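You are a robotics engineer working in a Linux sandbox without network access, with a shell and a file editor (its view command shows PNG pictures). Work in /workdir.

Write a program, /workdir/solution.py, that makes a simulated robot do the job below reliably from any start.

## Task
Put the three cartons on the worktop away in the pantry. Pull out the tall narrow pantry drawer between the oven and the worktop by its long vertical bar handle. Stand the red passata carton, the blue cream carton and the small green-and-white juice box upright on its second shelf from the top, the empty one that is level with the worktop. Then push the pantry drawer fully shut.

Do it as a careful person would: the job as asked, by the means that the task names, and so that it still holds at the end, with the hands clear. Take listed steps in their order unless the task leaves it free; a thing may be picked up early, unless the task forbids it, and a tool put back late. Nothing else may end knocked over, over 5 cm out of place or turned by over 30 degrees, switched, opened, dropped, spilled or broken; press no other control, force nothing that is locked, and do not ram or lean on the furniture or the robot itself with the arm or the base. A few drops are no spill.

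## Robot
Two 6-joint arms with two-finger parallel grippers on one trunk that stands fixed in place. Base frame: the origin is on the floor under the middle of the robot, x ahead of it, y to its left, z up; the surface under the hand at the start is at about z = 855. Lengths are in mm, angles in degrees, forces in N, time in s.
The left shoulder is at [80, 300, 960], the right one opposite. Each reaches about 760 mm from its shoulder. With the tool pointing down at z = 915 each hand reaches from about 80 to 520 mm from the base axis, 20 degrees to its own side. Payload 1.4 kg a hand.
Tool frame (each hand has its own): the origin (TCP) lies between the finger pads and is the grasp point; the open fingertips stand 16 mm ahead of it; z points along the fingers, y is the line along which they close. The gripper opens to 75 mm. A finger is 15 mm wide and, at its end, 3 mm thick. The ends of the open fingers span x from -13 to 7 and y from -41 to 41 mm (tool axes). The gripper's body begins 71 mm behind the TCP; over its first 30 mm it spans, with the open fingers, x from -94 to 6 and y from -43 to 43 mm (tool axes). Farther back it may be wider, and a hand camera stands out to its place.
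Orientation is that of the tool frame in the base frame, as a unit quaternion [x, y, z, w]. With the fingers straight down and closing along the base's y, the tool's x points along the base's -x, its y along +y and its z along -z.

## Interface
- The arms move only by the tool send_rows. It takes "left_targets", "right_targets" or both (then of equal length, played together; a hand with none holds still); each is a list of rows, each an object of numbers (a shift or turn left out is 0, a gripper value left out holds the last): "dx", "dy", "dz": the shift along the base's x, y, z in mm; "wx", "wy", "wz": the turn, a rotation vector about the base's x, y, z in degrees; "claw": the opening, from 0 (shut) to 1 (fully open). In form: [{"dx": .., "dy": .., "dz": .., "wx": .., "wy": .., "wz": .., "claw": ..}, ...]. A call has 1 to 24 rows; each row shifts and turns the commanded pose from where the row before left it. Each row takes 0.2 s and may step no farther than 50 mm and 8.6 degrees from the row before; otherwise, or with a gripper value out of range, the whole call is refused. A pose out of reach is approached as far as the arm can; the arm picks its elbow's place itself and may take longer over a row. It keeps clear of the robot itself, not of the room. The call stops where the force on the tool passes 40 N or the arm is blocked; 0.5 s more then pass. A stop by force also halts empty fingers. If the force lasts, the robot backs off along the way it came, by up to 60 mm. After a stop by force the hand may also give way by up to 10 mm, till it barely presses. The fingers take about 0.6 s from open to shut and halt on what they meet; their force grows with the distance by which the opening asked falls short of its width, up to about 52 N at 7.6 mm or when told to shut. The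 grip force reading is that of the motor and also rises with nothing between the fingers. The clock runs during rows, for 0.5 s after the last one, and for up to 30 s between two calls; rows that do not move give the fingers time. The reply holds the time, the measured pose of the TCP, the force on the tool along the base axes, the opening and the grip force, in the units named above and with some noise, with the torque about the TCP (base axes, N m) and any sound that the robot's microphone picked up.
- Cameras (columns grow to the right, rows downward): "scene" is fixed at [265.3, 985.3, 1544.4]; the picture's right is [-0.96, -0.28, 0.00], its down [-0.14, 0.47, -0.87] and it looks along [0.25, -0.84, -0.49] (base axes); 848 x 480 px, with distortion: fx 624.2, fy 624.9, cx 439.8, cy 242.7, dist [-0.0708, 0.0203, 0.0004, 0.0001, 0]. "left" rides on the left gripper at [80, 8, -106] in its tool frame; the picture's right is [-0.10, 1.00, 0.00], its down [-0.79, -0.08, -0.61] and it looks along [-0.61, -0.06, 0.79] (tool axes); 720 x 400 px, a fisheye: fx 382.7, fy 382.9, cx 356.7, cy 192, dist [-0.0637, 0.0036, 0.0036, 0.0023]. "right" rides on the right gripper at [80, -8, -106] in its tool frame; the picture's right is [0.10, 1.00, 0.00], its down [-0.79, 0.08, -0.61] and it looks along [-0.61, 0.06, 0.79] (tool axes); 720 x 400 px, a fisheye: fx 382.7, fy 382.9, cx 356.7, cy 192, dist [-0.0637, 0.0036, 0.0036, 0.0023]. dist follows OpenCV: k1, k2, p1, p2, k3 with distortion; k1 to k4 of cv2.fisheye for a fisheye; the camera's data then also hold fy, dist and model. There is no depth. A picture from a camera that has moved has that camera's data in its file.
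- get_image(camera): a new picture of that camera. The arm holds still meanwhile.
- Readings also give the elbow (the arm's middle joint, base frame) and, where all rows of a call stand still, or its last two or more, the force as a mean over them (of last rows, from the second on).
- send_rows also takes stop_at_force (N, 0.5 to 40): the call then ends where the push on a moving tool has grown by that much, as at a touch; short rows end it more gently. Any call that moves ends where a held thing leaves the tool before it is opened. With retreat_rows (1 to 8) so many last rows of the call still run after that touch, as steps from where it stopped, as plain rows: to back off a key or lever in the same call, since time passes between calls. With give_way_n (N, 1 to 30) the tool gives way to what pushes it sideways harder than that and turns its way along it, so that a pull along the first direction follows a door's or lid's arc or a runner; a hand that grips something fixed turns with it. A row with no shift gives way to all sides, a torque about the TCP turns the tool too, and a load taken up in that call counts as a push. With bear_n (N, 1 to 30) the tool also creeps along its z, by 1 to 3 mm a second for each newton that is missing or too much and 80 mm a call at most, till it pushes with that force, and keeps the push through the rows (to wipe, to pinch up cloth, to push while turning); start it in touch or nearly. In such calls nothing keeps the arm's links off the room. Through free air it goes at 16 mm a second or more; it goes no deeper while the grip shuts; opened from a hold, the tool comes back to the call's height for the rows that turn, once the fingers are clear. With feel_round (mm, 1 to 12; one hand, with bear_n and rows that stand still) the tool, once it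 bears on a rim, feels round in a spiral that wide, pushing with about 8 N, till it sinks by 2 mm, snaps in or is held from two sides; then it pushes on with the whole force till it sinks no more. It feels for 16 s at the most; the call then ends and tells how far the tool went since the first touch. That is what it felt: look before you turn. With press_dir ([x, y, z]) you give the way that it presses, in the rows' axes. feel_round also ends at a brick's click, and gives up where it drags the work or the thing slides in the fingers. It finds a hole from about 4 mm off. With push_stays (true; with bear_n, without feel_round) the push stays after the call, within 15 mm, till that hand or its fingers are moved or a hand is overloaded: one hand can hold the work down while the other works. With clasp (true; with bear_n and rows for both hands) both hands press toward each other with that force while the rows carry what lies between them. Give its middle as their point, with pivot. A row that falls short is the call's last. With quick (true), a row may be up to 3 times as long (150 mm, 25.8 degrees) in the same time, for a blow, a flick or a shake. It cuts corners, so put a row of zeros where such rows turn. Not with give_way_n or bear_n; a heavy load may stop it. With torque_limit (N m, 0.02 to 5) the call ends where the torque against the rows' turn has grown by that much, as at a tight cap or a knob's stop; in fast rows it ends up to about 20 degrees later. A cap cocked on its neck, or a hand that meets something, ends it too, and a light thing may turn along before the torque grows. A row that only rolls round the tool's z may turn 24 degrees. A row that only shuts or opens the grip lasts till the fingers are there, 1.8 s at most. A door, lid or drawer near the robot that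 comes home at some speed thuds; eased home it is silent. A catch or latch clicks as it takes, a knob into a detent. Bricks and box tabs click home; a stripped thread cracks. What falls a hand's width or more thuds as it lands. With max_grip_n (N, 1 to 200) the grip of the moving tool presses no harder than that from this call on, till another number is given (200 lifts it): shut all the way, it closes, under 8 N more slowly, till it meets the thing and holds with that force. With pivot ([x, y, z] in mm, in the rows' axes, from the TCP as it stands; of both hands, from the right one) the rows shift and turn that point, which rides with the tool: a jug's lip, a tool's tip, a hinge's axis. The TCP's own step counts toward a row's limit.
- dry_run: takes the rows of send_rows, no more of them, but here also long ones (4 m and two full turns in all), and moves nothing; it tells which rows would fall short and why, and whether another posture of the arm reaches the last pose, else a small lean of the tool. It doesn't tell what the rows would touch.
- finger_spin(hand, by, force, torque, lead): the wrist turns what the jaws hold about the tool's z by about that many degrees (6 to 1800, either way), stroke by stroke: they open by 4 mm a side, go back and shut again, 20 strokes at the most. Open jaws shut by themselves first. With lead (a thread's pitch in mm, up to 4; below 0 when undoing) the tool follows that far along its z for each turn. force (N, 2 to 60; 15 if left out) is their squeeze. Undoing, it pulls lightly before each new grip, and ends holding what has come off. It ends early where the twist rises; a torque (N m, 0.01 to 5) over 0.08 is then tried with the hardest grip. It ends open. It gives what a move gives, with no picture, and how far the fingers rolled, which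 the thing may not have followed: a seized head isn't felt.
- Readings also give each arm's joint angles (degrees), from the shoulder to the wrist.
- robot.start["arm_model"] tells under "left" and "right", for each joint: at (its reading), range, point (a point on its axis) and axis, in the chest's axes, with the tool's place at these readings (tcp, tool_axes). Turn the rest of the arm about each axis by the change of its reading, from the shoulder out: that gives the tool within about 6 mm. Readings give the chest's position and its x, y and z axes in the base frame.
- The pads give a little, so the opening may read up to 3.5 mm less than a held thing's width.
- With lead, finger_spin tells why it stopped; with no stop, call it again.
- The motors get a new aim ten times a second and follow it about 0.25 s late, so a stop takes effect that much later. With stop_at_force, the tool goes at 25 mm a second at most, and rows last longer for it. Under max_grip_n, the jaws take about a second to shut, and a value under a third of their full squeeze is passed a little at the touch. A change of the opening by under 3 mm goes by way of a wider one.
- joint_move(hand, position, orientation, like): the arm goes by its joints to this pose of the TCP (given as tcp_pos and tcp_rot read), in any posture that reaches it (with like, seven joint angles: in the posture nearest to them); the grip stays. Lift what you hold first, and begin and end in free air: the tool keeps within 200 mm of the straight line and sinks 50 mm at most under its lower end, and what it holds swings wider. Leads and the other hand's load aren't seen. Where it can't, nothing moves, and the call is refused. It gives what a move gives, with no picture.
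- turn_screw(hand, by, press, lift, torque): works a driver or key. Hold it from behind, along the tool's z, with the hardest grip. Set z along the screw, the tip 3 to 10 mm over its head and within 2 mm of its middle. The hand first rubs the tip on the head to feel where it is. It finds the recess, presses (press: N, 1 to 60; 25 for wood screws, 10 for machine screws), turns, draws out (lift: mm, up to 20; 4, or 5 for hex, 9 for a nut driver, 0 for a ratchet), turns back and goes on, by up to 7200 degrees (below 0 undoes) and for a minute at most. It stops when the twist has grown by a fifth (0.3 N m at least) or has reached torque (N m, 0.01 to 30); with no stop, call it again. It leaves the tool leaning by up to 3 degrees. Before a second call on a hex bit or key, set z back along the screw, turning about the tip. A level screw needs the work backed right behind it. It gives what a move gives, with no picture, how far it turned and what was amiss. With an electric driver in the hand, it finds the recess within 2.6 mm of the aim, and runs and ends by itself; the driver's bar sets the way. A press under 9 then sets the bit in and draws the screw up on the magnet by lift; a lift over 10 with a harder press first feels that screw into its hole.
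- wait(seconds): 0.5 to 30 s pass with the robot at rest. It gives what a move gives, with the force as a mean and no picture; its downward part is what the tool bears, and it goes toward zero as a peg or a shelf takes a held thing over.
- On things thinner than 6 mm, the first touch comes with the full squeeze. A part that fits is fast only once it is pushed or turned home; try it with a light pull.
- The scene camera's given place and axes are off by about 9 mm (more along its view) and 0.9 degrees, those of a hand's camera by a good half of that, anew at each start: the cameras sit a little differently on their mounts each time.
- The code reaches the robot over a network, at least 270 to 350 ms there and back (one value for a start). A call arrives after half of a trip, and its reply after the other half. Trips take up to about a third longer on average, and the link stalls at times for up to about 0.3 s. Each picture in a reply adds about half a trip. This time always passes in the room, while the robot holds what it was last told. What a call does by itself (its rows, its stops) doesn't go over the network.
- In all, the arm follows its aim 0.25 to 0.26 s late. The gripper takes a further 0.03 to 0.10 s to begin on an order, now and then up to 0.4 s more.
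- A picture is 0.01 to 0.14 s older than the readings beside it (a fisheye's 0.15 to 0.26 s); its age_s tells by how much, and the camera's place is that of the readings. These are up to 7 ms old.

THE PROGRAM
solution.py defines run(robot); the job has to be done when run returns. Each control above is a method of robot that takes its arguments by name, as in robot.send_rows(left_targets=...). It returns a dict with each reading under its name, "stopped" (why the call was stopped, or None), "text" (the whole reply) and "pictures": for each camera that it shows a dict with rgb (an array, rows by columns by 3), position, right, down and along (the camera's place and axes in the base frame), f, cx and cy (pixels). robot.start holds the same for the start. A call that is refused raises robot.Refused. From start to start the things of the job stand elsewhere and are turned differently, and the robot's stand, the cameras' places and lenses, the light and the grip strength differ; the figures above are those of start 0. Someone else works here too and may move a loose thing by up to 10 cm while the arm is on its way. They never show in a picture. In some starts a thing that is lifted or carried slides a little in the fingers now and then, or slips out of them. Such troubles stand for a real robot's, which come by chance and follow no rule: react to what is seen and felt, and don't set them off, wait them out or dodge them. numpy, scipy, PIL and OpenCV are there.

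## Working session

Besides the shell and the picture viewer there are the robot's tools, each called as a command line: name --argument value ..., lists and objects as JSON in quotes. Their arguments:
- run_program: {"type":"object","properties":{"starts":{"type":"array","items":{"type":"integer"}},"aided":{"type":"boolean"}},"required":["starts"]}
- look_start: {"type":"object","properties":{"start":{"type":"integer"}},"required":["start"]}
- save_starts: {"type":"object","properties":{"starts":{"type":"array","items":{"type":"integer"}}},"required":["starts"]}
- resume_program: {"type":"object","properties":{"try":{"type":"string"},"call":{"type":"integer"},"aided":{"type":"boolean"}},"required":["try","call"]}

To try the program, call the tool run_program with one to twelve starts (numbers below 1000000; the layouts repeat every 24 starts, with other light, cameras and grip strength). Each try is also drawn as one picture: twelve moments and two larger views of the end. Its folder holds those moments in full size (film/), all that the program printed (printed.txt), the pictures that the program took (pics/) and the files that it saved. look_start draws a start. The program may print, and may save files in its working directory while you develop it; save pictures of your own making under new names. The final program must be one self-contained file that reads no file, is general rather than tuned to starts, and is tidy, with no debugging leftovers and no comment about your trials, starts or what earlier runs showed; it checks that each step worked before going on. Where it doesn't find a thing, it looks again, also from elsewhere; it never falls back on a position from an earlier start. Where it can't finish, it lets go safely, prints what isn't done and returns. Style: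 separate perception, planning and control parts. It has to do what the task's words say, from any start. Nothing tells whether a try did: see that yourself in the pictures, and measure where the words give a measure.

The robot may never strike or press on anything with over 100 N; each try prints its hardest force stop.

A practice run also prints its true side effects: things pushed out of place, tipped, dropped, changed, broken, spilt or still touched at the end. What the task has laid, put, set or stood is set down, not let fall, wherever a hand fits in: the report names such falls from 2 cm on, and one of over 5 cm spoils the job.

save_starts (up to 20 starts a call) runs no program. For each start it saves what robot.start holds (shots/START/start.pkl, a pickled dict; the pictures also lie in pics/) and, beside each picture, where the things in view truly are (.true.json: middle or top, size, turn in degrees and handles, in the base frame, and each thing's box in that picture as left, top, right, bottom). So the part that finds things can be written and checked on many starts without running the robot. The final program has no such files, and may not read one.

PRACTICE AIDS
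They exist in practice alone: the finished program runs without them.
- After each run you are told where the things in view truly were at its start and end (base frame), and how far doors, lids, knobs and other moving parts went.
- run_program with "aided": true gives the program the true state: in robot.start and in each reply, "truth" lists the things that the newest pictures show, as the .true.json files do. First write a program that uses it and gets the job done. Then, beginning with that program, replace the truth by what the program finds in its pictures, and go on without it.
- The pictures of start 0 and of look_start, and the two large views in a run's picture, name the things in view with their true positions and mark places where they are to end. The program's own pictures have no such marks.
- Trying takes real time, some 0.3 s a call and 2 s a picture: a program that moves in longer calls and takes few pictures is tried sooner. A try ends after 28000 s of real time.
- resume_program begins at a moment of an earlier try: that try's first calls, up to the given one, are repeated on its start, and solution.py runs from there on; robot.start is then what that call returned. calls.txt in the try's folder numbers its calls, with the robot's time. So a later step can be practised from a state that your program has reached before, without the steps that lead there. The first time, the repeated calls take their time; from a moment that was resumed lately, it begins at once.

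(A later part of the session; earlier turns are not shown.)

```bash
cd /workdir && cat src/a_geometry.py src/c_planning.py
```

```text
"""Put three cartons away in the pull-out pantry and shut it.

Lengths are in mm, angles in degrees. Places are in the kitchen frame: its origin is on the floor under
the handle bar of the shut pantry, u is the way the pantry pulls out, v points toward the worktop, z up.
A hand's pose is (u, v, z, heading, pitch); the fingers always close along a level line.

Parts: geometry (arm, kitchen, cartons), perception, planning, control, and the job itself.
"""
import copy
import itertools
from dataclasses import dataclass, replace
from functools import cache, cached_property

import cv2
import numpy as np
from scipy.linalg import block_diag
from scipy.ndimage import gaussian_filter1d
from scipy.sparse.csgraph import dijkstra
from scipy.spatial.transform import Rotation


class Trouble(Exception):
    """A step could not be planned or did not work out."""


# ======================================================================================================
# Geometry
# ======================================================================================================

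SIDES = {"left": 1, "right": -1}
FULL_GRIP = 75.0
JOINT_LOW = np.array([-125.0, -80.0, 22.0, -88.0, -88.0, -118.0])
JOINT_HIGH = np.array([125.0, 118.0, 160.0, 88.0, 88.0, 118.0])
SHOULDER, UPPER_ARM, FOREARM, WRIST, HAND = np.array(
    [[20, 0, 0], [0, 0, 264], [-60, 0, 245], [0, 0, 74], [44, 0, 166.3]])

WORKTOP, WORKTOP_FRONT, WALL = 855.0, -100.0, -705.0
PANTRY_FRONT, PANTRY_SIDE, TRAVEL = -50.3, 165.8, 440.0
SHELF, RAIL_HEIGHT, RAIL_SIDE, BAR_RADIUS = 850.0, 898.0, 123.0, 7.5
LID_RADIUS, LID_HEIGHT = 13.5, 16.0


@dataclass(frozen=True)
class Kind:
    """A sort of loose thing, with its weight in N. Its x runs along its printed faces."""
    name: str
    half_x: float
    half_y: float
    height: float
    weight: float = 0.0


PASSATA = Kind("passata carton", 36.0, 21.0, 120.0, 5.2)
CREAM = Kind("cream carton", 26.0, 26.0, 120.0, 3.0)
JUICE = Kind("juice box", 21.5, 16.5, 105.0, 2.0)
CUP = Kind("cup", 38.0, 38.0, 140.0)
CARTONS = (PASSATA, CREAM, JUICE)


def spin(axis, degrees):
    """Rotation matrices about the coordinate axis 0, 1 or 2."""
    angle = np.radians(degrees)
    i, j = (axis + 1) % 3, (axis + 2) % 3
    R = np.zeros(np.shape(angle) + (3, 3))
    R[..., axis, axis] = 1
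    R[..., i, i] = R[..., j, j] = np.cos(angle)
    R[..., j, i] = np.sin(angle)
    R[..., i, j] = -R[..., j, i]
    return R


def wrap(degrees, period=360):
    return (degrees + period / 2) % period - period / 2


def unit(vectors):
    return vectors / (np.linalg.norm(vectors, axis=-1, keepdims=True) + 1e-9)


def stack(*columns):
    return np.stack(np.broadcast_arrays(*columns), -1).astype(float)


def grid(*axes):
    """All combinations of the given values, one to a row."""
    return stack(*np.meshgrid(*axes, indexing="ij")).reshape(-1, len(axes))


class Frame:
    """A place p with axes R (as columns), or a stack of them."""

    def __init__(self, p=(0, 0, 0), R=np.eye(3)):
        self.p, self.R = np.asarray(p, float), R

    def __matmul__(self, other):
        return Frame(self.p + (self.R @ other.p[..., None])[..., 0], self.R @ other.R)

    def inverse(self):
        return Frame(R=np.swapaxes(self.R, -1, -2)) @ Frame(-self.p)

    def out(self, points):
        """Points given in this frame, expressed in the frame that it is given in."""
        return points @ np.swapaxes(self.R, -1, -2) + self.p[..., None, :]

    def into(self, points):
        return (points - self.p[..., None, :]) @ self.R

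    def nudged(self, change):
        """Shifted by change[:3] and turned by change[3:], both in its own axes."""
        return self @ Frame(change[:3], Rotation.from_rotvec(change[3:], degrees=True).as_matrix())


def tool_frame(pose):
    return Frame(pose[..., :3], spin(2, pose[..., 3]) @ spin(1, 90 + pose[..., 4]))


def upright(place):
    """The frame, at its foot, of a thing that stands at (u, v, z, yaw)."""
    return Frame(place[..., :3], spin(2, place[..., 3]))


def beads(corners, radius, spacing):
    """Spheres (x, y, z, radius) strung along a broken line."""
    corners = np.array(corners, float)
    points = [corners[:1]]
    for a, b in zip(corners, corners[1:]):
        points.append(np.linspace(a, b, int(np.ceil(np.linalg.norm(b - a) / spacing)) + 1)[1:])
    points = np.concatenate(points)
    return np.c_[points, np.full(len(points), radius)]


@cache
def hand_spheres(width):
    """The gripper, its camera and the fingers at this opening, in the tool frame."""
    finger = np.concatenate([
        beads([(-7, 2, 13), (-37, 3, -25), (-72, 3, -50), (-94, 3, -60), (-94, 18, -65)], 3, 22),
        beads([(7, 2, 13), (9, 3, -18), (9, 16, -52), (9, 21, -66)], 3, 20),
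        beads([(-25, 9, -48), (-60, 10, -62)], 12, 40)]) + [0, width / 2, 0, 0]
    return np.concatenate([
        finger, finger * [1, -1, 1, 1],
        beads([(-90, -41, -76), (-90, 41, -76), (-90, 41, -91), (-90, -41, -91)], 4, 30),
        beads([(-45, -32, -83), (-6, -32, -81), (-6, 32, -81), (-45, 32, -83)], 15, 40),
        beads([(-84, -12, -110), (-84, 12, -110)], 12, 30),
        beads([(-44, 0, -110), (-44, 0, -175)], 34, 25),
        beads([(0, 0, -122), (70, 0, -122)], 10, 15),
        beads([(92, -8, -122), (92, 8, -122)], 17, 20)])


@cache
def carton_spheres(kind):
    """The outline of a carton and its lid, in its own frame."""
    x, y, top = kind.half_x - 2, kind.half_y - 2, kind.height - 2
    ring = beads([(x, y, 0), (-x, y, 0), (-x, -y, 0), (x, -y, 0), (x, y, 0)], 2, 30)[1:]
    rings = [ring + [0, 0, z, 0] for z in (2, 22, 45, top * 0.7, top)]
    return np.concatenate(rings + [[[0, 0, top + 5, LID_RADIUS + 2]]])


LINK_SPHERES = (beads([(0, 0, 60), (0, 0, 210)], 36, 50),
                np.concatenate([beads([(0, 0, 0), (-55, 0, 20), (-60, 0, 45)], 54, 45),
                                beads([(-60, 0, 105), FOREARM], 36, 40)]),
                beads([(-25, 0, 40), (-40, 0, 74), (-72, 0, 74)], 41, 40))
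HAND_BULK = np.array([(-44, 0, -150, 40), (-45, 0, -70, 72), (-5, 30, -15, 32), (-5, -30, -15, 32),
                      (35, 0, -122, 25), (92, 0, -122, 25)], float)


class Chain:
    """One arm: its base frame and the angles by which its joints stand off their readings."""

    def __init__(self, base=Frame(), offsets=np.zeros(6)):
        self.base, self.offsets = base, offsets
        self.ahead = np.degrees(np.arctan2(base.R[1, 0], base.R[0, 0]))

    def links(self, readings):
        """The frames of the upper arm, forearm, wrist and tool."""
        q = np.moveaxis(readings + self.offsets, -1, 0)
        upper = self.base @ Frame(R=spin(2, q[0])) @ Frame(SHOULDER, spin(1, q[1]))
        fore = upper @ Frame(UPPER_ARM, spin(1, q[2]))
        wrist = fore @ Frame(FOREARM, spin(1, q[3]))
        return upper, fore, wrist, wrist @ Frame(WRIST, spin(0, q[4]) @ spin(2, q[5])) @ Frame(HAND)

    def tool(self, readings):
        return self.links(readings)[3]

    def readings(self, tool):
        """Joint readings that put the tool there; a place out of reach gives a straight elbow."""
        centre = self.base.inverse() @ tool @ Frame(-HAND)
        x, y, z = np.moveaxis(centre.p, -1, 0)
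        turn = np.degrees(np.arctan2(y, x))
        M = spin(2, -turn) @ centre.R
        lean = np.arctan2(M[..., 0, 2], M[..., 2, 2])
        lean = np.where(lean < -1, lean + 2 * np.pi, lean)
        out, up = np.hypot(x, y) - SHOULDER[0] - WRIST[2] * np.sin(lean), z - WRIST[2] * np.cos(lean)
        a, b = UPPER_ARM[2], np.linalg.norm(FOREARM)
        bend = np.arccos(np.clip((out ** 2 + up ** 2 - a * a - b * b) / (2 * a * b), -1, 1))
        lift = np.arctan2(out, up) - np.arctan2(b * np.sin(bend), a + b * np.cos(bend))
        elbow = bend + np.arctan2(-FOREARM[0], FOREARM[2])
        rest = stack(lift, elbow, lean - lift - elbow, -np.arcsin(np.clip(M[..., 1, 2], -1, 1)),
                     np.arctan2(M[..., 1, 0], M[..., 1, 1]))
        return np.concatenate([turn[..., None], np.degrees(rest)], -1) - self.offsets

    def slack(self, readings):
        """Degrees left to the nearest joint limit or to a straight elbow."""
        to_limits = np.minimum(readings - JOINT_LOW, JOINT_HIGH - readings).min(-1)
        return np.minimum(to_limits, readings[..., 2] + self.offsets[2] - JOINT_LOW[2] + 4)

    def pose(self, tool):
        """The pose with level fingers that is nearest to this tool frame."""
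        heading = np.degrees(np.arctan2(-tool.R[..., 0, 1], tool.R[..., 1, 1]))
        M = spin(2, -heading) @ tool.R
        pitch = np.degrees(np.arctan2(-M[..., 2, 2], M[..., 0, 2]))
        return stack(*np.moveaxis(tool.p, -1, 0), self.unwound(heading), pitch)

    def unwound(self, heading):
        return self.ahead + wrap(heading - self.ahead)

    def blocks(self, readings):
        """The whole arm as an obstacle."""
        parts = LINK_SPHERES + (HAND_BULK,)
        spheres = [np.c_[link.out(part[:, :3]), np.zeros((len(part), 4)), part[:, 3]]
                   for link, part in zip(self.links(readings), parts)]
        return list(np.concatenate(spheres))


def block(u, v, z, rounding=0.0, frame=Frame()):
    """An upright box from three spans, as the row (centre, half sizes, yaw, rounding)."""
    spans = np.array([u, v, z], float)
    yaw = np.degrees(np.arctan2(frame.R[1, 0], frame.R[0, 0]))
    return np.r_[frame.out(spans.mean(1)[None])[0], np.abs(np.diff(spans)[:, 0]) / 2, yaw, rounding]


def fixed_blocks():
    """Tall unit, worktop, base units and wall."""
    return [block((-632, PANTRY_FRONT), (-1050, PANTRY_SIDE), (0, 1469)),
            block((WALL, WORKTOP_FRONT), (172, 2500), (826, WORKTOP)),
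            block((WALL, -104), (172, 2500), (0, 826)),
            block((WALL - 200, WALL), (-1050, 2500), (0, 2500))]


def pantry_blocks(opening):
    """The front of the pantry drawer and the boards of its shelves."""
    front = block((opening - 66, opening + PANTRY_FRONT), (-147, 147), (143, 1444))
    return [front] + [block((-70, opening - 66), (-128, 128), (top - 11, top)) for top in (562, SHELF, 1130)]


def rail_blocks(opening, radius=4):
    return [block((-70, opening - 66), (v, v), (RAIL_HEIGHT, RAIL_HEIGHT), radius) for v in (RAIL_SIDE, -RAIL_SIDE)]


def keep_out_blocks(opening):
    """Handles, knobs, the tap, the pantry's rails and what its other shelves hold."""
    inside = (-70, opening - 66)
    return [block((-50, 5), (-740, -170), (0, 1440)),
            block((-104, -55), (215, 2500), (0, 790)),
            block((WALL, -400), (1000, 1600), (WORKTOP, 1080)),
            block((opening - 50, opening), (0, 0), (816, 816), BAR_RADIUS),
            block(inside, (-128, 128), (1130, 1444)),
            block(inside, (-128, 128), (143, 800)), *rail_blocks(opening)]


def trunk_blocks(robot):
    """The robot's plate, the feet of its arms, its mast and its head."""
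    return [block((-100, 170), (-440, 440), (810, 852), frame=robot),
            block((60, 60), (300, 300), (850, 880), 48, robot),
            block((60, 60), (-300, -300), (850, 880), 48, robot),
            block((-28, -28), (0, 0), (850, 1500), 38, robot),
            block((-90, 80), (-90, 90), (1440, 1600), frame=robot)]


def thing_blocks(kind, place):
    """The body and the lid of a thing that stands at (u, v, z, yaw)."""
    frame = upright(place)
    body = block((-kind.half_x, kind.half_x), (-kind.half_y, kind.half_y), (0, kind.height), frame=frame)
    lid = block((-12, 12), (-12, 12), (kind.height, kind.height + LID_HEIGHT), frame=frame)
    return [body] if kind is CUP else [body, lid]


def gaps(centres, radii, blocks, far=60):
    """How far each sphere is from the nearest of the blocks, or `far` if that is less."""
    u, v, z = points = np.moveaxis(centres, -1, 0).astype(np.float32, order="C")
    low, high = points.reshape(3, -1).min(1), points.reshape(3, -1).max(1)
    blocks = np.array(blocks, np.float32)
    extent = blocks[:, 3:6] + blocks[:, [4, 3, 5]] * (blocks[:, 6:7] != 0) * [1, 1, 0] + blocks[:, 7:]
    apart = np.maximum(np.abs(blocks[:, :3] - (low + high) / 2) - extent - (high - low) / 2, 0)
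    nearest = np.full(u.shape, 1e4, np.float32)
    for cu, cv, cz, hu, hv, hz, yaw, rounding in blocks[np.linalg.norm(apart, axis=1) < far + np.max(radii)]:
        a, b = u - cu, v - cv
        if yaw:
            cos, sin = np.cos(np.radians(yaw)), np.sin(np.radians(yaw))
            a, b = a * cos + b * sin, b * cos - a * sin
        a, b, c = (np.maximum(np.abs(d) - half, 0) for d, half in ((a, hu), (b, hv), (z - cz, hz)))
        np.minimum(nearest, np.sqrt(a * a + b * b + c * c) - rounding, out=nearest)
    return np.minimum(nearest - radii, far)


# ======================================================================================================
# Planning
# ======================================================================================================

METRIC = np.array([1, 1, 1, 3.5, 3.5])
LEAST_GAP, LEAST_SLACK = 4.0, 1.0
CARRY_LIFT, BAR_GRIP, BAR_DEPTH, BAR_STANDOFF = 35.0, 46.0, 5.0, 65.0
SOLID_BLOCKS = len(fixed_blocks() + pantry_blocks(0))
OVER_WORKTOP = block((WALL, WORKTOP_FRONT), (172, 1000), (WORKTOP, WORKTOP + 135))
SKEWS = (0, -5, 5, -10, 10, -16, 16, -22, 22)
RELAY_COST, LID_COST = 10.0, 12.0


def gap_cost(gap):
    return np.where(gap < LEAST_GAP, np.inf, 12 * np.exp((LEAST_GAP - np.maximum(gap, 0)) / 7))


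def slack_cost(slack):
    return np.where(slack < LEAST_SLACK, np.inf, 5 * np.exp((LEAST_SLACK - np.maximum(slack, 0)) / 6))


def backed_off(pose, distance):
    """The pose, drawn back along its fingers."""
    shift = -tool_frame(pose).R[..., 2] * distance
    return pose + np.concatenate([shift, np.zeros(shift.shape[:-1] + (2,))], -1)


@dataclass(frozen=True)
class Hold:
    """How a carton sits in the fingers: they head `twist` off its x with this pitch,
    and the TCP is `height` over its foot and `back` short of its middle."""
    kind: Kind
    twist: float
    pitch: float
    height: float
    back: float
    by_lid: bool = False

    @property
    def depth(self):
        return LID_RADIUS if self.by_lid else self.kind.half_y if self.twist else self.kind.half_x

    @property
    def width(self):
        return 2 * (LID_RADIUS if self.by_lid else self.kind.half_x if self.twist else self.kind.half_y)

    @property
    def opening(self):
        """How far the fingers open to take the hold."""
        return self.width + 22 if self.by_lid else FULL_GRIP

    @property
    def release(self):
        return min(self.opening, self.width + 24)

    @property
    def rise(self):
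        """The fingers come down on the carton's top beside the lid, and lift off it again."""
        return np.array([0, 0, 14.0 * self.by_lid, 0, 0])

    def clear(self, pose):
        """Where the hand comes from to take the hold at this pose, or goes to leave it."""
        return backed_off(pose, self.standoff) + self.rise

    def pose(self, u, v, z, heading, tilt=0):
        """The hand's pose with the carton's foot at (u, v, z) and its top leaning toward the hand by `tilt`."""
< truncated lines 361-467 >
...                    z, turn + swing, pitch)

    def route(self, start, goal, spheres, level=False):
        """Poses that lead clear of everything from start to goal; `level` keeps a load from tipping."""
        rng = np.random.default_rng(0)
        ends = np.array([start, goal])
        end_gaps, end_slacks = self.margins(ends, spheres)

        def usable(poses, margin):
            gap, slack = self.margins(poses, spheres)
            away = np.linalg.norm((poses[:, None] - ends) * METRIC, axis=2)
            return ((gap > np.minimum(margin, (end_gaps - 3 + away * 0.15).min(1)))
                    & (slack > np.minimum(3, (end_slacks - 1.5 + away * 0.02).min(1))))

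        def passable(a, b, margin):
            poses = np.linspace(a, b, int(np.linalg.norm((b - a) * METRIC) / 12) + 2)
            steps = np.diff(self.chain.readings(tool_frame(poses)), axis=0)
            return np.abs(steps).max() < 12 and usable(poses, margin).all()

        for margin, count in ((30, 600), (20, 1500), (12, 3000), (6, 6000)):
            if passable(start, goal, margin):
                return ends[1:]
            line = start + (goal - start) * rng.choice([0, 1, *np.linspace(0, 1, 9)], (count, 1))
            spread = rng.choice([25, 60, 130, 220], (count, 1)) / METRIC * [1, 1, 0.6, 0.8, 0.5 * (not level)]
            nodes = line + rng.normal(size=(count, 5)) * spread
            nodes = nodes[nodes[:, 2] > ends[:, 2].min() - 5]
            nodes = np.concatenate([ends, nodes[usable(nodes, margin + 3)][:700]])
            path = shortest_path(nodes, lambda a, b: passable(a, b, margin))
            if path is not None:
                return path
        raise Trouble(f"no free way for the {self.side} arm")


def shortest_path(nodes, passable):
    """A short way from the first node to the second. Links are only tested once a way needs them."""
    lengths = np.linalg.norm((nodes[:, None] - nodes) * METRIC, axis=2)
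    weights = np.where(lengths <= np.sort(lengths, 1)[:, :20][:, -1:], lengths ** 1.2 + 20, 0)
    weights = np.maximum(weights, weights.T)
    tested = {}
    while len(tested) < 500:
        before = dijkstra(weights, indices=0, return_predecessors=True)[1]
        if before[1] < 0:
            return None
        way = [1]
        while way[0]:
            way.insert(0, before[way[0]])
        for i, j in zip(way, way[1:]):
            if (i, j) not in tested:
                tested[i, j] = passable(nodes[i], nodes[j])
            if not tested[i, j]:
                weights[i, j] = weights[j, i] = 0
        if all(tested[link] for link in zip(way, way[1:])):
            short = []
            while len(way) > 1:
                skip = next(k for k in range(len(way) - 1, 0, -1) if k == 1 or passable(nodes[way[0]], nodes[way[k]]))
                way = way[skip:]
                short.append(way[0])
            return nodes[short]
    return None


class Planner:
    """Plans for the world as it is known at one moment."""

    def __init__(self, layout, places):
        self.robot, self.opening, self.places = layout.robot, max(layout.opening, 0.0), places
        self.chains, self.mounts = {side: layout.chain(side) for side in SIDES}, layout.mounts
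        self.shelf_moves = {}

    def space(self, side, without=None, opening=None, extra=()):
        opening = self.opening if opening is None else opening
        blocks = fixed_blocks() + pantry_blocks(opening) + keep_out_blocks(opening) + trunk_blocks(self.robot)
        if without != "bar":
            blocks.append(block((opening, opening), (0, 0), (231, 1418), BAR_RADIUS))
        for kind, place in self.places.items():
            if kind != without:
                blocks += thing_blocks(kind, place + [(opening - self.opening) * on_shelf(place), 0, 0, 0])
        return Space(side, self.chains[side], blocks + list(extra))

    def park(self, side):
        """A folded pose, turned aside from the work and from wherever the drawer may go."""
        space = self.space(side, extra=[block((0, TRAVEL + 20), (-150, 150), (0, 1450))])
        turns = np.arange(0, 110, 10)
        poses = space.around(turns * SIDES[side], 300, 1120, 0, 40)
        gap, slack = space.margins(poses, hand_spheres(FULL_GRIP))
        return poses[np.argmin(np.abs(turns - 70) / 10 - gap + slack_cost(slack))]

    def viewpoint(self, space, lens, targets, near, earlier=(), distance=450):
        """A pose well clear of everything, not far from `near`, whose camera sees many of the targets from
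        about this distance and is turned otherwise than at the earlier poses."""
        rng = np.random.default_rng(len(earlier))
        poses = space.around(*rng.uniform((-100, 180, 900, -55, 5), (100, 680, 1230, 55, 85), (9000, 5)).T)
        cameras = tool_frame(poses) @ self.mounts[space.side]
        local = cameras.into(targets)
        ranges = np.linalg.norm(local, axis=-1)
        shown = sample(cv2.blur(lens.free, (41, 41), borderType=cv2.BORDER_CONSTANT), lens.pixels(local))
        shown = shown * np.exp(-np.log(ranges / distance) ** 2)
        cost = np.linalg.norm((poses - near) * METRIC, axis=1) / 150
        for pose in earlier:
            cost += 6 * np.exp(-np.linalg.norm((poses - pose) * METRIC, axis=1) / 150)
        slack = space.chain.slack(space.chain.readings(tool_frame(poses)))
        best = np.argsort(cost + slack_cost(slack - 4) - 20 * shown.mean(1))[:600]
        gap, slack = space.margins(poses[best], hand_spheres(FULL_GRIP))
        eyes = np.repeat(cameras.p[best], len(targets), 0)
        paths = free_path(eyes, unit(np.tile(targets, (len(best), 1)) - eyes), space.blocks[:SOLID_BLOCKS])
        shown = shown[best] * (paths.reshape(len(best), -1) > ranges[best] - 15)
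        cost = cost[best] + slack_cost(slack - 4) + gap_cost(gap - 26) - 20 * shown.mean(1)
        if not np.isfinite(cost).any():
            raise Trouble(f"no free viewpoint for the {space.side} hand")
        return poses[best[np.argmin(cost)]]

    # ---- the drawer

    def stroke(self, side, openings, whole):
        """Poses that hold the bar at each opening, with a pose clear of the bar at either end.
        Unless `whole`, the stroke may stop short where going on would be awkward."""
        chain, fingers = self.chains[side], hand_spheres(BAR_GRIP)
        grips = grid((940, 1010, 1080), (0, 12), np.arange(100, 261, 5))
        headings = chain.unwound(grips[:, 2])
        change = np.abs(headings[:, None] - headings)
        turning = np.where((grips[:, None, :2] == grips[:, :2]).all(2) & (change < 6), change / 15, np.inf)
        best, ways, total = Move(), None, None
        for step, opening in enumerate(openings):
            if step and not whole and not self.drawer_fits(opening):
                break
            space = self.space(side, "bar", opening)
            poses = backed_off(stack(opening, 0, grips[:, 0], headings, grips[:, 1]), -BAR_DEPTH)
            clear = backed_off(poses, BAR_STANDOFF)
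            holding = space.costs([(poses, fingers)]) / 4 + np.abs(grips[:, 2] - 180) / 300
            leaving = space.costs([(clear, fingers)]) + 2 * holding
            if step == 0:
                ways, total = np.stack([clear, poses], 1), leaving + np.abs(grips[:, 0] - 1010) / 70
            else:
                before = np.argmin(total + turning, 1)
                ways = np.concatenate([ways[before], poses[:, None]], 1)
                total = (total + turning).min(1) + holding
            i = np.argmin(total + leaving)
            if step == len(openings) - 1 or not whole:
                cost = total[i] + leaving[i] + (openings[-1] - opening) * 0.3
                best = cheapest([best, Move(cost, side, None, np.r_[ways[i], clear[i:i + 1]])])
        return best

    def drawer_fits(self, opening):
        """Whether the drawer, pulled out so far, stays clear of the robot's trunk."""
        front = beads([(-58, -140, 835), (-58, 140, 835), (-58, 0, 835), (0, 0, 835), (0, 0, 960)], 8, 15)
        return gaps(front[:, :3] + [opening, 0, 0], front[:, 3], trunk_blocks(self.robot)).min() > 12

    def pull(self, sides=SIDES):
        openings = np.linspace(self.opening, TRAVEL - 15, 35)
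        return cheapest(self.stroke(side, openings, False) for side in sides)

    def push(self, sides=SIDES):
        openings = np.linspace(self.opening, 0, int(self.opening / 12.5) + 2)
        return cheapest(self.stroke(side, openings, True) for side in sides)

    # ---- the cartons

    def grasps(self, space, hold, places, skews):
        """For each place, the cost and the poses (clear, grasp, lifted) of the best way to take this hold."""
        options = grid((0, 180), [skew for skew in skews if abs(skew) < 6 or not hold.by_lid])
        u, v, z, yaw = places.T[:, :, None]
        heading = space.chain.unwound(yaw + hold.twist + options.sum(1))
        grasp = hold.pose(u, v, z, heading).reshape(-1, 5)
        clear, lifted = hold.clear(grasp), grasp + [0, 0, CARRY_LIFT, 0, 0]
        skew = np.radians(np.abs(options[:, 1]))
        spare = hold.opening / 2 - hold.width / 2 * np.cos(skew) - hold.depth * np.sin(skew)
        cost = np.tile(gap_cost(spare + 2) - gap_cost(spare.max() + 2) + np.degrees(skew) / 6, len(places))
        fingers = hand_spheres(hold.opening)
        cost = space.costs([(grasp, fingers), (clear, fingers), (lifted, hold.spheres)], cost)
        cost = cost.reshape(len(places), -1)
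        best = np.arange(len(places)) * len(options) + cost.argmin(1)
        return cost.min(1), np.stack([clear, grasp, lifted], 1)[best]

    def picks(self, kind, sides=SIDES):
        """Ways to take the carton from where it stands, the best first."""
        moves = []
        for side in sides:
            space = self.space(side, kind)
            for hold in holds_of(kind):
                cost, poses = self.grasps(space, hold, self.places[kind][None], SKEWS)
                if np.isfinite(cost[0]):
                    moves.append(Move(cost[0] + hold.cost, side, hold, poses[0]))
        return sorted(moves, key=lambda move: move.cost)

    def shelve(self, side, hold):
        """Poses (outside, over the rail, inside, low, down, clear) that stand the held carton on the shelf.
        It may go in foot first, which keeps the hand from under the shelf above."""
        if hold.by_lid or hold.pitch > 50:
            return Move()
        key = (side, hold.kind, hold.width, hold.pitch, hold.height, hold.back)
        if key not in self.shelf_moves:
            self.shelf_moves[key] = self.search_shelf(side, hold)
        return replace(self.shelf_moves[key], hold=hold)

    def search_shelf(self, side, hold):
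        space = self.space(side, hold.kind)
        u, inset, heading, style = grid(np.arange(0, self.opening - 95, 15), (9, 18, 32, 60),
                                        np.arange(-150, -29, 10), (0, 1, 2)).T
        lift, tilt = np.array([(70, 0), (78, 12), (86, 24)])[style.astype(int)].T
        reach = np.abs(np.sin(np.radians(heading))) * hold.depth + np.abs(np.cos(np.radians(heading))) * hold.width / 2
        v = RAIL_SIDE - 4 - reach - inset
        outside, over, inside = (hold.pose(u, at, SHELF + lift, heading, tilt)
                                 for at in (RAIL_SIDE + reach + 35, RAIL_SIDE, v))
        low, down = hold.pose(u, v, SHELF + 22, heading), hold.pose(u, v, SHELF, heading)
        clear, fingers = hold.clear(down), hand_spheres(hold.release)
        stages = [(down, fingers), (low, hold.spheres), (inside, hold.spheres), (over, hold.spheres),
                  ((inside + low) / 2, hold.spheres), (outside, hold.spheres), (clear, fingers)]
        cost = space.costs(stages, self.crowding(hold, u) + tilt / 12, keep=240)
        i = np.argmin(cost)
        return Move(cost[i], side, hold, np.array([outside[i], over[i], inside[i], low[i], down[i], clear[i]]))

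    def crowding(self, hold, u):
        """The cost of leaving too little of the shelf to the cartons still to come."""
        shelved = [place[0] for place in self.places.values() if on_shelf(place)]
        ends = np.sort(stack(-60, *shelved, u, self.opening - 45), 1)
        stretches, to_come = np.diff(ends, axis=1), len(CARTONS) - 1 - len(shelved)
        if not to_come:
            return np.zeros(len(u))
        spacing = -np.sort(-np.concatenate([stretches / (n + 2) for n in range(to_come)], 1), 1)[:, to_come - 1]
        return 10 * np.exp((82 - spacing) / 10)

    def direct(self, picks):
        """The best of these picks for going straight on to the shelf."""
        best = Move()
        for pick in picks:
            if pick.cost < best.cost:
                total = pick.cost + self.shelve(pick.side, pick.hold).cost
                best = cheapest([best, replace(pick, cost=total)])
        return best

    def onward(self, kind):
        """Places on the worktop, with the cost of bringing the carton from each of them to the shelf."""
        u, v, yaw = grid((0, 12, 30, 60, 110, 170), np.arange(240, 720, 40), np.arange(0, 180, 15)).T
        reach = np.abs(np.cos(np.radians(yaw))) * kind.half_x + np.abs(np.sin(np.radians(yaw))) * kind.half_y
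        places = stack(WORKTOP_FRONT - 8 - reach - u, v, WORKTOP, yaw)
        total = np.full(len(places), np.inf)
        for side in SIDES:
            space = self.space(side, kind)
            rated = [(hold.cost + self.shelve(side, hold).cost, hold) for hold in holds_of(kind) if hold.pitch < 40]
            rated.sort(key=lambda pair: pair[0])
            for cost, hold in rated:
                if cost < total.min() + 3:
                    total = np.minimum(total, cost + self.grasps(space, hold, places, (0,))[0])
        total += 3 * np.exp(-u / 10)
        best = np.argsort(total)[:150]
        best = best[np.isfinite(total[best])]
        return places[best], total[best]

    def set_aside(self, side, hold, onward):
        """Poses (lifted, down, clear) that stand the held carton where it can be taken anew."""
        places, costs = onward
        if not len(places):
            return Move()
        cost, poses = self.grasps(self.space(side, hold.kind), hold, places, (0,))
        i = np.argmin(cost + costs)
        return Move(cost[i] + costs[i], side, hold, poses[i, ::-1])

    def relayed(self, picks, onward):
        """The best of these picks for setting the carton down somewhere better."""
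        best = Move()
        for pick in picks[:40]:
            total = pick.cost + self.set_aside(pick.side, pick.hold, onward).cost + RELAY_COST
            best = cheapest([best, replace(pick, cost=total)])
        return best


def on_shelf(place):
    return abs(place[1]) < RAIL_SIDE


def level_under(place):
    """The height of the surface on which a carton could stand at this place, if there is one."""
    if abs(place[1]) < RAIL_SIDE - 20:
        return SHELF
    return WORKTOP if place[0] < WORKTOP_FRONT - 20 and place[1] > PANTRY_SIDE else None
```

```bash
cd /workdir && sed -n 55,180p src/c_planning.py
```

```text
    @property
    def rise(self):
        """The fingers come down on the carton's top beside the lid, and lift off it again."""
        return np.array([0, 0, 14.0 * self.by_lid, 0, 0])

    def clear(self, pose):
        """Where the hand comes from to take the hold at this pose, or goes to leave it."""
        return backed_off(pose, self.standoff) + self.rise

    def pose(self, u, v, z, heading, tilt=0):
        """The hand's pose with the carton's foot at (u, v, z) and its top leaning toward the hand by `tilt`."""
        R = spin(2, heading) @ spin(1, -np.asarray(tilt))
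        tcp = stack(u, v, z) + (R @ stack(-self.back, 0, self.height)[..., None])[..., 0]
        return stack(*np.moveaxis(tcp, -1, 0), heading, self.pitch - tilt)

    def place(self, pose):
        """Where the carton is with the hand at this pose."""
        foot = (tool_frame(pose) @ self.carton()).p
        return stack(*np.moveaxis(foot, -1, 0), pose[..., 3] - self.twist)

    def carton(self):
        """The carton's frame in the tool frame."""
        return tool_frame(self.pose(0, 0, 0, self.twist)).inverse()

    def load(self):
        spheres = carton_spheres(self.kind)
        return np.c_[self.carton().out(spheres[:, :3]), spheres[:, 3]]

    @cached_property
    def spheres(self):
        return np.concatenate([hand_spheres(self.width), self.load()])

    @cached_property
    def standoff(self):
        """How far the hand must draw back to be clear of the carton."""
        distances = np.arange(40, 160, 10.0)
        fingers = hand_spheres(0)
        tools = tool_frame(backed_off(self.pose(0, 0, 0, np.full(len(distances), self.twist)),
                                      distances[:, None]))
        gap = gaps(tools.out(fingers[:, :3]), fingers[:, 3], thing_blocks(self.kind, np.zeros(4))).min(1)
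        return distances[np.argmax(gap > 22)]

    @cached_property
    def cost(self):
        """Low where the grip is near the centre of mass and the palm is clear of the carton."""
        load = self.load()
        palm = (load[:, 2] - load[:, 3]).min() + 64
        if self.by_lid:
            return LID_COST + self.back / 2
        sway = abs(self.back) / 6 + max(0.0, self.kind.height * 0.52 - self.height) / 6
        return float(gap_cost(palm + 3)) + sway + max(0.0, self.height - self.kind.height + 32) / 6


@cache
def holds_of(kind):
    """Holds on the body, and on the lid for a carton that offers no two faces."""
    holds = [Hold(kind, twist, pitch, kind.height - below, back * (kind.half_y if twist else kind.half_x))
             for twist, pitch, below, back in itertools.product(
                 (0, 90), (8, 15, 21, 26, 32, 42, 56, 72, 88), (66, 57, 47, 36, 25), (0, 0.25, 0.5))]
    holds += [Hold(kind, twist, pitch, kind.height + 10 + min(pitch, 35) / 5, back, by_lid=True)
              for twist, (pitch, back) in itertools.product(
                  range(0, 180, 15), ((-4, 7), (0, 4), (10, 0), (25, 0), (45, 0)))]
    return [hold for hold in holds if hold.width < FULL_GRIP - 15 and hold.cost < 8 + LID_COST * hold.by_lid]


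@dataclass
class Move:
    """A planned part of the job: poses to go through in straight lines, and what that costs."""
    cost: float = np.inf
    side: str = None
    hold: Hold = None
    poses: np.ndarray = None


def cheapest(moves):
    return min(moves, key=lambda move: move.cost, default=Move())


class Space:
    """What one arm can do among a set of obstacles."""

    def __init__(self, side, chain, blocks):
        self.side, self.chain, self.blocks = side, chain, blocks

    def gap(self, readings, spheres):
        """The least distance from the obstacles, and of the hand from its own upper arm."""
        *links, tool = self.chain.links(readings)
        arm = np.concatenate([link.out(part[:, :3]) for link, part in zip(links, LINK_SPHERES)], -2)
        hand = tool.out(spheres[:, :3])
        own = block((0, 0), (0, 0), (-30, UPPER_ARM[2]), 42)
        return np.min([gaps(arm, np.concatenate(LINK_SPHERES)[:, 3], self.blocks).min(-1),
                       gaps(hand, spheres[:, 3], self.blocks).min(-1),
                       gaps(links[0].into(hand), spheres[:, 3], [own]).min(-1)], 0)

    def margins(self, poses, spheres):
        readings = self.chain.readings(tool_frame(poses))
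        return self.gap(readings, spheres), self.chain.slack(readings)

    def costs(self, stages, cost=0.0, keep=None):
        """The cost of candidates that each pass through all stages (poses, spheres on the tool).
        With `keep`, only so many of the best are followed from one stage to the next."""
        readings = [self.chain.readings(tool_frame(poses)) for poses, _ in stages]
        cost = cost + 2 * slack_cost(np.min([self.chain.slack(q) for q in readings], 0))
        for q, (_, spheres) in zip(readings, stages):
            alive = np.flatnonzero(np.isfinite(cost))
            if not len(alive):
                break
            cost[alive] += gap_cost(self.gap(q[alive], spheres))
            if keep:
                cost[np.argsort(cost)[keep:]] = np.inf
        return cost

    def around(self, turn, radius, z, swing, pitch):
        """Poses given by their direction and distance from the arm's base."""
        turn = turn + self.chain.ahead
        u, v = self.chain.base.p[:2]
        return stack(u + radius * np.cos(np.radians(turn)), v + radius * np.sin(np.radians(turn)),
                     z, turn + swing, pitch)

    def route(self, start, goal, spheres, level=False):
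        """Poses that lead clear of everything from start to goal; `level` keeps a load from tipping."""
        rng = np.random.default_rng(0)
        ends = np.array([start, goal])
        end_gaps, end_slacks = self.margins(ends, spheres)
```

```bash
cd /workdir && cat src/d_control.py src/e_job.py
```

```text
# ======================================================================================================
# Control
# ======================================================================================================

FREE_PACE, CARRY_PACE, FINE_PACE, HOME_PACE = 38.0, 24.0, 12.0, 5.0  # mm a row
EMPTY_GRIP = 8.0
COMPLIANCE = np.array([0.25, 0.26, 0.2, 2.5, 2.5, 2.5])  # degrees by which each joint gives under 1 N m
FRICTION_LAG = np.array([0.2, 0.42, 0.46, 0.33, 0.33, 0.25])  # degrees by which each joint trails its command


class Blocked(Trouble):
    """A move did not get where it should, or the fingers lost their hold on the way."""


class Arm:
    """Drives one arm. Its soft joints are commanded beyond their aim: by a lead against friction, by the sag
    under the load, and by a trim that is learnt from the readings."""

    def __init__(self, rig, side):
        self.rig, self.side, self.chain = rig, side, arm_chain(Frame(), side)
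        self.load_point, self.weight, self.shut_width = np.zeros(3), 0.0, None
        self.rest()

    def rest(self):
        """Take the place where the arm has come to rest as its aim."""
        self.aim, self.lead, self.trim = self.readings, np.zeros(6), np.zeros(6)
        self.command = self.chain.tool(self.aim + self.sag())

    @property
    def tool(self):
        return reading_frame(self.rig.reply, self.side)

    @property
    def readings(self):
        return self.chain.readings(self.tool)

    @property
    def width(self):
        return self.rig.reply[f"{self.side}_grip_width"]

    @property
    def empty(self):
        return self.width < EMPTY_GRIP

    @property
    def miss(self):
        """How far the hand is off its aim, in mm and in degrees."""
        error = self.chain.tool(self.aim).inverse() @ self.tool
        return np.linalg.norm(error.p), np.degrees(Rotation.from_matrix(error.R).magnitude())

    def sag(self):
        heights = self.chain.tool(self.aim + np.eye(7, 6)).out(self.load_point[None])[:, 0, 2]
        return COMPLIANCE * self.weight * np.degrees(heights[:6] - heights[6]) / 1000

    def row(self, aim):
        """The row that leads to these joint readings."""
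        lag = FRICTION_LAG + [0, 0.42 * max(np.sin(np.radians(aim[1])), -0.6), 0, 0, 0, 0]
        self.lead, self.aim = np.clip(self.lead + 4 * (aim - self.aim), -lag, lag), aim
        joints = np.clip(aim + self.lead + self.trim + self.sag(), JOINT_LOW - 1, JOINT_HIGH + 1)
        last, self.command = self.command, self.chain.tool(joints)
        turn = Rotation.from_matrix(self.command.R @ last.R.T).as_rotvec(degrees=True)
        return dict(zip(("dx", "dy", "dz", "wx", "wy", "wz"), map(float, (*(self.command.p - last.p), *turn))))

    def send(self, rows):
        robot = self.rig.robot
        try:
            reply = self.rig.reply = robot.send_rows(**{f"{self.side}_targets": rows})
        except robot.Refused as refusal:
            reply = {"stopped": str(refusal)}
        reason = reply["stopped"] or next((key for key in reply if "out of reach" in key), None)
        if self.shut_width is not None and abs(self.width - self.shut_width) > 6:
            reason, self.shut_width = "what it held has slipped", self.width
            self.weight *= not self.empty
        if reason:
            self.rig.reply = robot.wait(seconds=0.5)
            self.rest()
            raise Blocked(f"the {self.side} arm stopped: {reason}")

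    def learn(self, gain):
        """Take a share of the joints' error into the trim; only right while the hand touches nothing."""
        self.trim = np.clip(self.trim + np.clip(gain * (self.aim - self.readings), -1, 1), -3, 3)

    def follow(self, chain, poses, pace, free=True):
        """Go through the poses in straight lines, easing in and out of each call."""
        corners = np.vstack([chain.pose(chain.tool(self.aim)), poses])
        line = [np.linspace(a, b, int(np.linalg.norm((b - a) * METRIC) / 4) + 2)[1:]
                for a, b in itertools.pairwise(corners)]
        joints = np.vstack([self.aim, chain.readings(tool_frame(np.concatenate(line)))])
        tools = self.chain.tool(joints)
        turns = np.degrees(Rotation.from_matrix(tools.R[1:] @ np.swapaxes(tools.R[:-1], 1, 2)).magnitude())
        effort = np.max([np.linalg.norm(np.diff(tools.p, axis=0), axis=1), 5.5 * turns,
                         4.5 * np.abs(np.diff(joints, axis=0)).max(1)], 0)
        clock = np.r_[0, np.cumsum(effort + 1e-6)] / pace
        for start, end in itertools.pairwise(np.linspace(0, clock[-1], int(clock[-1] / 21) + 2)):
            count = int(np.ceil(end - start)) + 2
            speeds = np.minimum(3, np.minimum(np.arange(1, count + 1), np.arange(count, 0, -1)))
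            times = start + (end - start) * np.cumsum(speeds) / speeds.sum()
            aims = np.transpose([np.interp(times, clock, joint) for joint in joints.T])
            self.send([self.row(aim) for aim in aims])
            if free and self.miss[0] > 25:
                self.send([self.row(aim) for aim in aims[::-1]])
                raise Blocked(f"the {self.side} hand is held up by something")
            self.learn(0.3 * free)

    def settle(self, within=2.5):
        """Bring a free hand closer to its aim."""
        for _ in range(3):
            shift, turn = self.miss
            if shift < within and turn < within / 2:
                return
            self.learn(0.7)
            self.send([self.row(self.aim), {}])

    def bear(self, weight, point=None):
        """Ease into carrying this weight at a point of the tool frame; a weight below 0 presses down."""
        self.load_point, rows = self.load_point if point is None else point, []
        for self.weight in np.linspace(self.weight, weight, 7)[1:]:
            rows.append(self.row(self.aim))
        self.send(rows)

    def grip(self, width):
        """Set the fingers' opening and return what it reads then."""
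        self.shut_width = None
        self.send([{"claw": float(width / FULL_GRIP)}, {}])
        self.shut_width = None if width else self.width
        return self.width


class Rig:
    """The robot's two arms, its latest readings and its cameras."""

    def __init__(self, robot):
        self.robot, self.reply = robot, robot.start
        self.arms = {side: Arm(self, side) for side in SIDES}

    def view(self, camera, pictures=None):
        pictures = pictures or self.robot.get_image(camera=camera)["pictures"]
        return View(camera, pictures[camera], {side: arm.readings for side, arm in self.arms.items()})


# ======================================================================================================
# The job
# ======================================================================================================

PANTRY_MARKS = grid([PANTRY_FRONT + 10], (-230, -145, 0, 165), (880, 1100, 1440))
CORNER_MARKS = np.array([(0, 0, 750), (0, 0, 1000), (-40, 160, 750), (-40, 160, 1000), (-40, -145, 875),
                         (-90, 180, 860), (-90, 400, 860), (-90, 400, 677), (-350, 180, 865)], float)
WORKTOP_MARKS = grid((-480, -360, -240, -130), (210, 330, 450, 570, 690), [WORKTOP + 60])
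LANDING_PUSH = 3.0


def other_side(side):
    return "left" if side == "right" else "right"


class Job:
    def __init__(self, robot):
        self.rig = Rig(robot)
        self.arms = self.rig.arms
        self.start = {camera: self.rig.view(camera, robot.start["pictures"]) for camera in ("scene", *SIDES)}
        self.layout, self.things, self.doubted = None, {}, set()
        self.held, self.faces, self.missed = {}, {}, []
        self.parked, self.watched = set(), {side: [] for side in SIDES}

    # ---- looking

    @property
    def places(self):
        return {kind: seen.place for kind, seen in self.things.items()}

    @property
    def left_over(self):
        shelved = [kind for kind, place in self.places.items() if on_shelf(place) and kind not in self.doubted]
        return [kind for kind in CARTONS if kind not in shelved]

    def planner(self):
        return Planner(self.layout, self.places)

    def look(self, camera):
        """A finder for a new picture, from whose edges the layout has learnt."""
        view = self.rig.view(camera)
        if camera != "scene":
            view.mask_hand(self.layout.mounts[camera], self.arms[camera].width)
        return self.study(view)

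    def study(self, view):
        background = view
        if view.camera in self.held:
            load = self.layout.mounts[view.camera].into(self.held[view.camera].load()[:, :3])
            background = changed(view, free=view.free * ~view.outline(load))
        blocks = [row for kind, place in self.places.items() for row in thing_blocks(kind, place)]
        self.layout = self.layout.fitted(background, blocks)
        return Finder(view, self.layout.frame(view), self.layout.screens(view) + rail_blocks(self.layout.opening, 10))

    def note_things(self, finder):
        """Update the things on the worktop from a picture, and return their sightings."""
        kinds = [kind for kind in (*self.left_over, CUP) if all(hold.kind != kind for hold in self.held.values())]
        sightings = find_things(finder, kinds, self.places)
        for kind in kinds:
            others = finder
            for other, place in self.places.items():
                others = others if other == kind else others.without(other, place)
            if kind in self.things and others.lacks(kind, self.places[kind]):
                del self.things[kind]
            if kind in sightings:
                self.things[kind] = merged(None if kind in self.doubted else self.things.get(kind), sightings[kind])
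                self.doubted.discard(kind)
        return sightings

    def watch(self, side, targets, near=None, distance=450, anew=True):
        """Bring a hand's camera to bear on the targets."""
        self.park(other_side(side))
        space = self.space(side, extra=[OVER_WORKTOP])
        near = self.pose(side) if near is None else near
        pose = self.planner().viewpoint(space, self.start[side], targets, near, self.watched[side] * anew, distance)
        self.watched[side].append(pose)
        self.travel(side, pose, high=True)

    # ---- moving about

    def pose(self, side):
        chain = self.layout.chain(side)
        return chain.pose(chain.tool(self.arms[side].aim))

    def tool(self, side):
        return self.layout.chain(side).tool(self.arms[side].readings)

    def space(self, side, without=None, extra=()):
        other = other_side(side)
        arm = self.layout.chain(other).blocks(self.arms[other].readings)
        return self.planner().space(side, without, extra=[*extra, *arm])

    def go(self, side, poses, pace, free=True):
        self.parked.discard(side)
        self.arms[side].follow(self.layout.chain(side), poses, pace, free)

    def travel(self, side, goal, high=False):
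        """Go round all obstacles to the goal; if `high`, over anything that may stand on the worktop."""
        hold, start = self.held.get(side), self.pose(side)
        spheres = hold.spheres if hold else hand_spheres(round(self.arms[side].width))
        space = self.space(side, extra=[OVER_WORKTOP] * high)
        if high and space.margins(np.array([start, goal]), spheres)[0].min() < 5:
            space = self.space(side)
        self.go(side, space.route(start, goal, spheres, level=bool(hold)), CARRY_PACE if hold else FREE_PACE)

    def park(self, side):
        if side not in self.parked:
            self.travel(side, self.planner().park(side), high=True)
            self.parked.add(side)

    # ---- finding everything

    def survey(self):
        mounts = {side: self.arms[side].tool.inverse() @ self.start[side].given for side in SIDES}
        for side in SIDES:
            self.start[side].mask_hand(mounts[side], FULL_GRIP)
        guesses = find_kitchen(self.start["scene"], mounts)[:5]
        self.layout = max(guesses, key=lambda guess: guess.fitted(self.start["right"]).score)
        for side in SIDES:
            self.go(side, self.pose(side) + [[0, 0, 90, 0, 0], [0, 0, 170, 0, -32]], CARRY_PACE)
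        self.parked.add("right")
        self.calibrate("left", [PANTRY_MARKS, CORNER_MARKS] * 2)
        views = self.calibrate("right", [WORKTOP_MARKS, PANTRY_MARKS, CORNER_MARKS, WORKTOP_MARKS])
        self.park("right")
        self.note_things(self.look("scene"))
        for view in (views[0], views[-1]):
            self.note_things(self.study(view))

    def calibrate(self, side, subjects):
        views = []
        for targets in subjects:
            self.watch(side, targets)
            views.append(self.rig.view(side))
        mount = self.layout.mounts[side] = fit_mount(side, self.layout.mounts[side], views)
        for view in views + [self.start[side]]:
            view.mask_hand(mount, FULL_GRIP)
        self.layout = self.layout.calibrated(views + [self.start[side]])
        return views

    def look_for(self, kind):
        for side in ("right", "right", "left", "right", "right"):
            if kind not in self.things or kind in self.doubted:
                self.watch(side, WORKTOP_MARKS)
                self.note_things(self.look(side))
                self.note_things(self.look("scene"))
        if kind not in self.things or kind in self.doubted:
            raise Trouble(f"the {kind.name} is nowhere to be seen")

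    # ---- the drawer

    def take_bar(self, plan):
        """Grip the handle bar for the stroke that plan(planner) gives, and return that stroke."""
        side = plan(self.planner()).side
        if side is None:
            raise Trouble("no arm can work the pantry drawer")
        arm = self.arms[side]
        self.park(other_side(side))
        for _ in range(3):
            self.travel(side, plan(self.planner(), [side]).poses[0], high=True)
            arm.grip(BAR_GRIP)
            self.look(side)
            move = plan(self.planner(), [side])
            self.travel(side, move.poses[0])
            self.go(side, move.poses[1:2], FINE_PACE)
            arm.settle(4)
            if abs(arm.grip(0) - 2 * BAR_RADIUS) < 6:
                return move
            arm.grip(BAR_GRIP)
            self.go(side, move.poses[:1], FINE_PACE)
        raise Trouble("the fingers do not catch the pantry's handle")

    def leave_bar(self, side):
        """Let go of the bar, draw back and measure how far the drawer is open."""
        before, bar = self.layout.opening, (self.tool(side) @ Frame((0, 0, -BAR_DEPTH))).p
        self.layout = self.layout.opened(max(bar[0], 0), 8)
        for seen in self.things.values():
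            seen.place[0] += on_shelf(seen.place) * (self.layout.opening - before)
        self.arms[side].grip(BAR_GRIP)
        self.go(side, backed_off(self.pose(side), BAR_STANDOFF), FINE_PACE)
        self.look(side)
        self.look("scene")

    def open_pantry(self):
        move = self.take_bar(Planner.pull)
        self.go(move.side, move.poses[2:5], HOME_PACE * 1.5, free=False)
        self.go(move.side, move.poses[5:-1], FINE_PACE * 1.4, free=False)
        self.leave_bar(move.side)

    def shut_pantry(self):
        move = self.take_bar(Planner.push)
        self.go(move.side, move.poses[2:-5], FINE_PACE * 1.4, free=False)
        try:
            self.go(move.side, np.vstack([move.poses[-5:-1], move.poses[-2] - [6, 0, 0, 0, 0]]), HOME_PACE, free=False)
        except Blocked:
            pass
        self.leave_bar(move.side)
        self.park(move.side)

    # ---- the cartons

    def choose(self):
        """The next pick, and the places to set the carton down on if it cannot go straight to the shelf."""
        planner = self.planner()
        picks = {kind: planner.picks(kind) for kind in self.left_over}
        direct = cheapest(planner.direct(picks[kind]) for kind in picks)
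        if direct.cost < 28:
            return direct, None
        for kind in sorted(picks, key=lambda kind: (kind != getattr(direct.hold, "kind", None), cheapest(picks[kind]).cost)):
            onward = planner.onward(kind)
            relayed = planner.relayed(picks[kind], onward)
            if relayed.cost < direct.cost:
                return relayed, onward
            if np.isfinite(direct.cost):
                return direct, None
        raise Trouble("no carton can be brought to the shelf")

    def regrasp(self, pick):
        """The same hold, planned for where the carton is now known to be."""
        kind, planner = pick.hold.kind, self.planner()
        if kind not in self.things:
            return Move()
        cost, poses = planner.grasps(planner.space(pick.side, kind), pick.hold, self.places[kind][None], SKEWS)
        return replace(pick, cost=cost[0], poses=poses[0])

    def approach(self, pick):
        """Come up to the carton, looking on the way. Returns the corrected pick, or None if it needs planning anew."""
        side, kind = pick.side, pick.hold.kind
        worst = self.regrasp(pick).cost + 8
        around = self.places[kind][:3] + grid((-50, 0, 50), (-50, 0, 50), (20, 120))
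        self.watch(side, around, pick.poses[0] + [0, 0, 100, 0, 15], 280, anew=False)
        self.arms[side].grip(pick.hold.opening)
        self.note_things(self.look(side))
        pick = self.regrasp(pick)
        for _ in range(3):
            if pick.cost > worst:
                return None
            self.travel(side, pick.poses[0])
            if kind not in self.note_things(self.look(side)):
                self.doubted.add(kind)
                return None
            pick = self.regrasp(pick)
            if pick.cost <= worst and np.linalg.norm((pick.poses[0] - self.pose(side)) * METRIC) < 25:
                return pick
        return None

    def take(self, pick):
        """Shut the fingers on the carton and lift it. Returns whether they caught it as planned."""
        side, hold, arm = pick.side, pick.hold, self.arms[pick.side]
        clear, grasp, lifted = pick.poses
        self.go(side, [clear, grasp + hold.rise], FINE_PACE)
        arm.settle()
        if hold.by_lid:
            self.go(side, [grasp], HOME_PACE, free=False)
        if abs(arm.grip(0) - hold.width - 2) > 7:
            arm.grip(hold.opening)
            self.go(side, [grasp + hold.rise, clear], FINE_PACE)
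            return False
        place = self.things.pop(hold.kind).place
        self.held[side] = hold = replace(hold, twist=grasp[3] - place[3]) if hold.by_lid else hold
        finder = self.look(side)
        self.held[side] = hold = finder.gripped(hold, self.tool(side))
        self.faces[side] = HeldFace(finder, self.layout.mounts[side], hold)
        arm.bear(hold.kind.weight, hold.carton().out(np.array([[0, 0, hold.kind.height / 2]]))[0])
        self.go(side, [lifted], FINE_PACE)
        arm.settle(5)
        self.check_hold(side)
        return True

    def check_hold(self, side):
        """Look how the carton sits in the fingers. Returns whether it has slid by enough to need a new plan."""
        hold = self.held[side]
        found, match = self.faces[side].follow(self.look(side), hold)
        if match > 0.45 and np.linalg.norm(found.load() - hold.load(), axis=1).max() > 4:
            self.held[side] = found
        return self.held[side] is found

    def stand(self, side, level):
        """Lower the held carton until the surface at this level takes its weight, and let go."""
        arm = self.arms[side]
        self.check_hold(side)
        hold, pose = self.held[side], self.pose(side)
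        self.go(side, [hold.pose(*hold.place(pose)[:2], level, pose[3])], HOME_PACE, free=False)
        arm.bear(-LANDING_PUSH)
        for _ in range(4):
            pose = self.pose(side)
            sunk = pose[2] - self.tool(side).p[2]
            if abs(sunk) < 3:
                break
            self.go(side, [pose - [0, 0, sunk, 0, 0]], HOME_PACE, free=False)
        arm.bear(0)
        self.release(side, level)

    def release(self, side, level):
        """Open the fingers, draw back and see whether the carton stands at this level."""
        hold, pose = self.held.pop(side), self.pose(side)
        place = hold.place(pose)
        place[2] = level
        self.things[hold.kind] = Sighting(place, np.diag([25.0, 25, 1, 16]))
        self.doubted.add(hold.kind)
        self.arms[side].grip(hold.release)
        self.go(side, [pose + hold.rise, hold.clear(pose)], FINE_PACE)
        seen = self.look(side).standing(hold.kind, place)
        if seen.outline > 0.6:
            self.things[hold.kind] = merged(self.things[hold.kind], seen)
            self.doubted.discard(hold.kind)

    def deliver(self, side, onward=None):
        """Bring the held carton to the shelf, or to one of the onward places on the worktop."""
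        for _ in range(4 if onward is None else 0):
            move = self.planner().shelve(side, self.held[side])
            if not np.isfinite(move.cost):
                break
            self.travel(side, move.poses[0])
            if not self.check_hold(side):
                self.go(side, move.poses[:1], FINE_PACE)
                self.arms[side].settle()
                self.go(side, move.poses[1:4], FINE_PACE * 0.8)
                return self.stand(side, SHELF)
        hold = self.held[side]
        move = self.planner().set_aside(side, hold, onward or self.planner().onward(hold.kind))
        if not np.isfinite(move.cost):
            raise Trouble(f"no free place to set the {hold.kind.name} down")
        self.travel(side, move.poses[0])
        self.arms[side].settle()
        return self.stand(side, WORKTOP)

    def resume(self, side):
        """Go on with a carton whose way was cut short: it may have slid, hang by its lid or be gone."""
        hold, pose, arm = self.held[side], self.pose(side), self.arms[side]
        level = level_under(hold.place(pose))
        if arm.empty:
            return self.release(side, level or WORKTOP)
        if arm.width < hold.width - 4:
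            self.held[side] = replace(hold, pitch=pose[4], height=hold.kind.height + 12, back=5, by_lid=True)
        self.check_hold(side)
        return self.stand(side, level) if level else self.deliver(side)

    def fetch(self):
        """Take one carton a stage further."""
        for kind in self.left_over:
            self.look_for(kind)
        if self.left_over:
            pick, onward = self.choose()
            pick = self.approach(pick)
            if pick and self.take(pick):
                self.deliver(pick.side, onward)

    def put_cartons_away(self):
        troubles = 0
        for _ in range(20):
            try:
                if self.held:
                    self.resume(next(iter(self.held)))
                elif self.left_over:
                    self.fetch()
                else:
                    return
            except Blocked as trouble:
                print(trouble)
        raise Trouble("too many attempts")


def run(robot):
    job = Job(robot)
    job.survey()
    job.open_pantry()
    job.put_cartons_away()
    job.shut_pantry()
```

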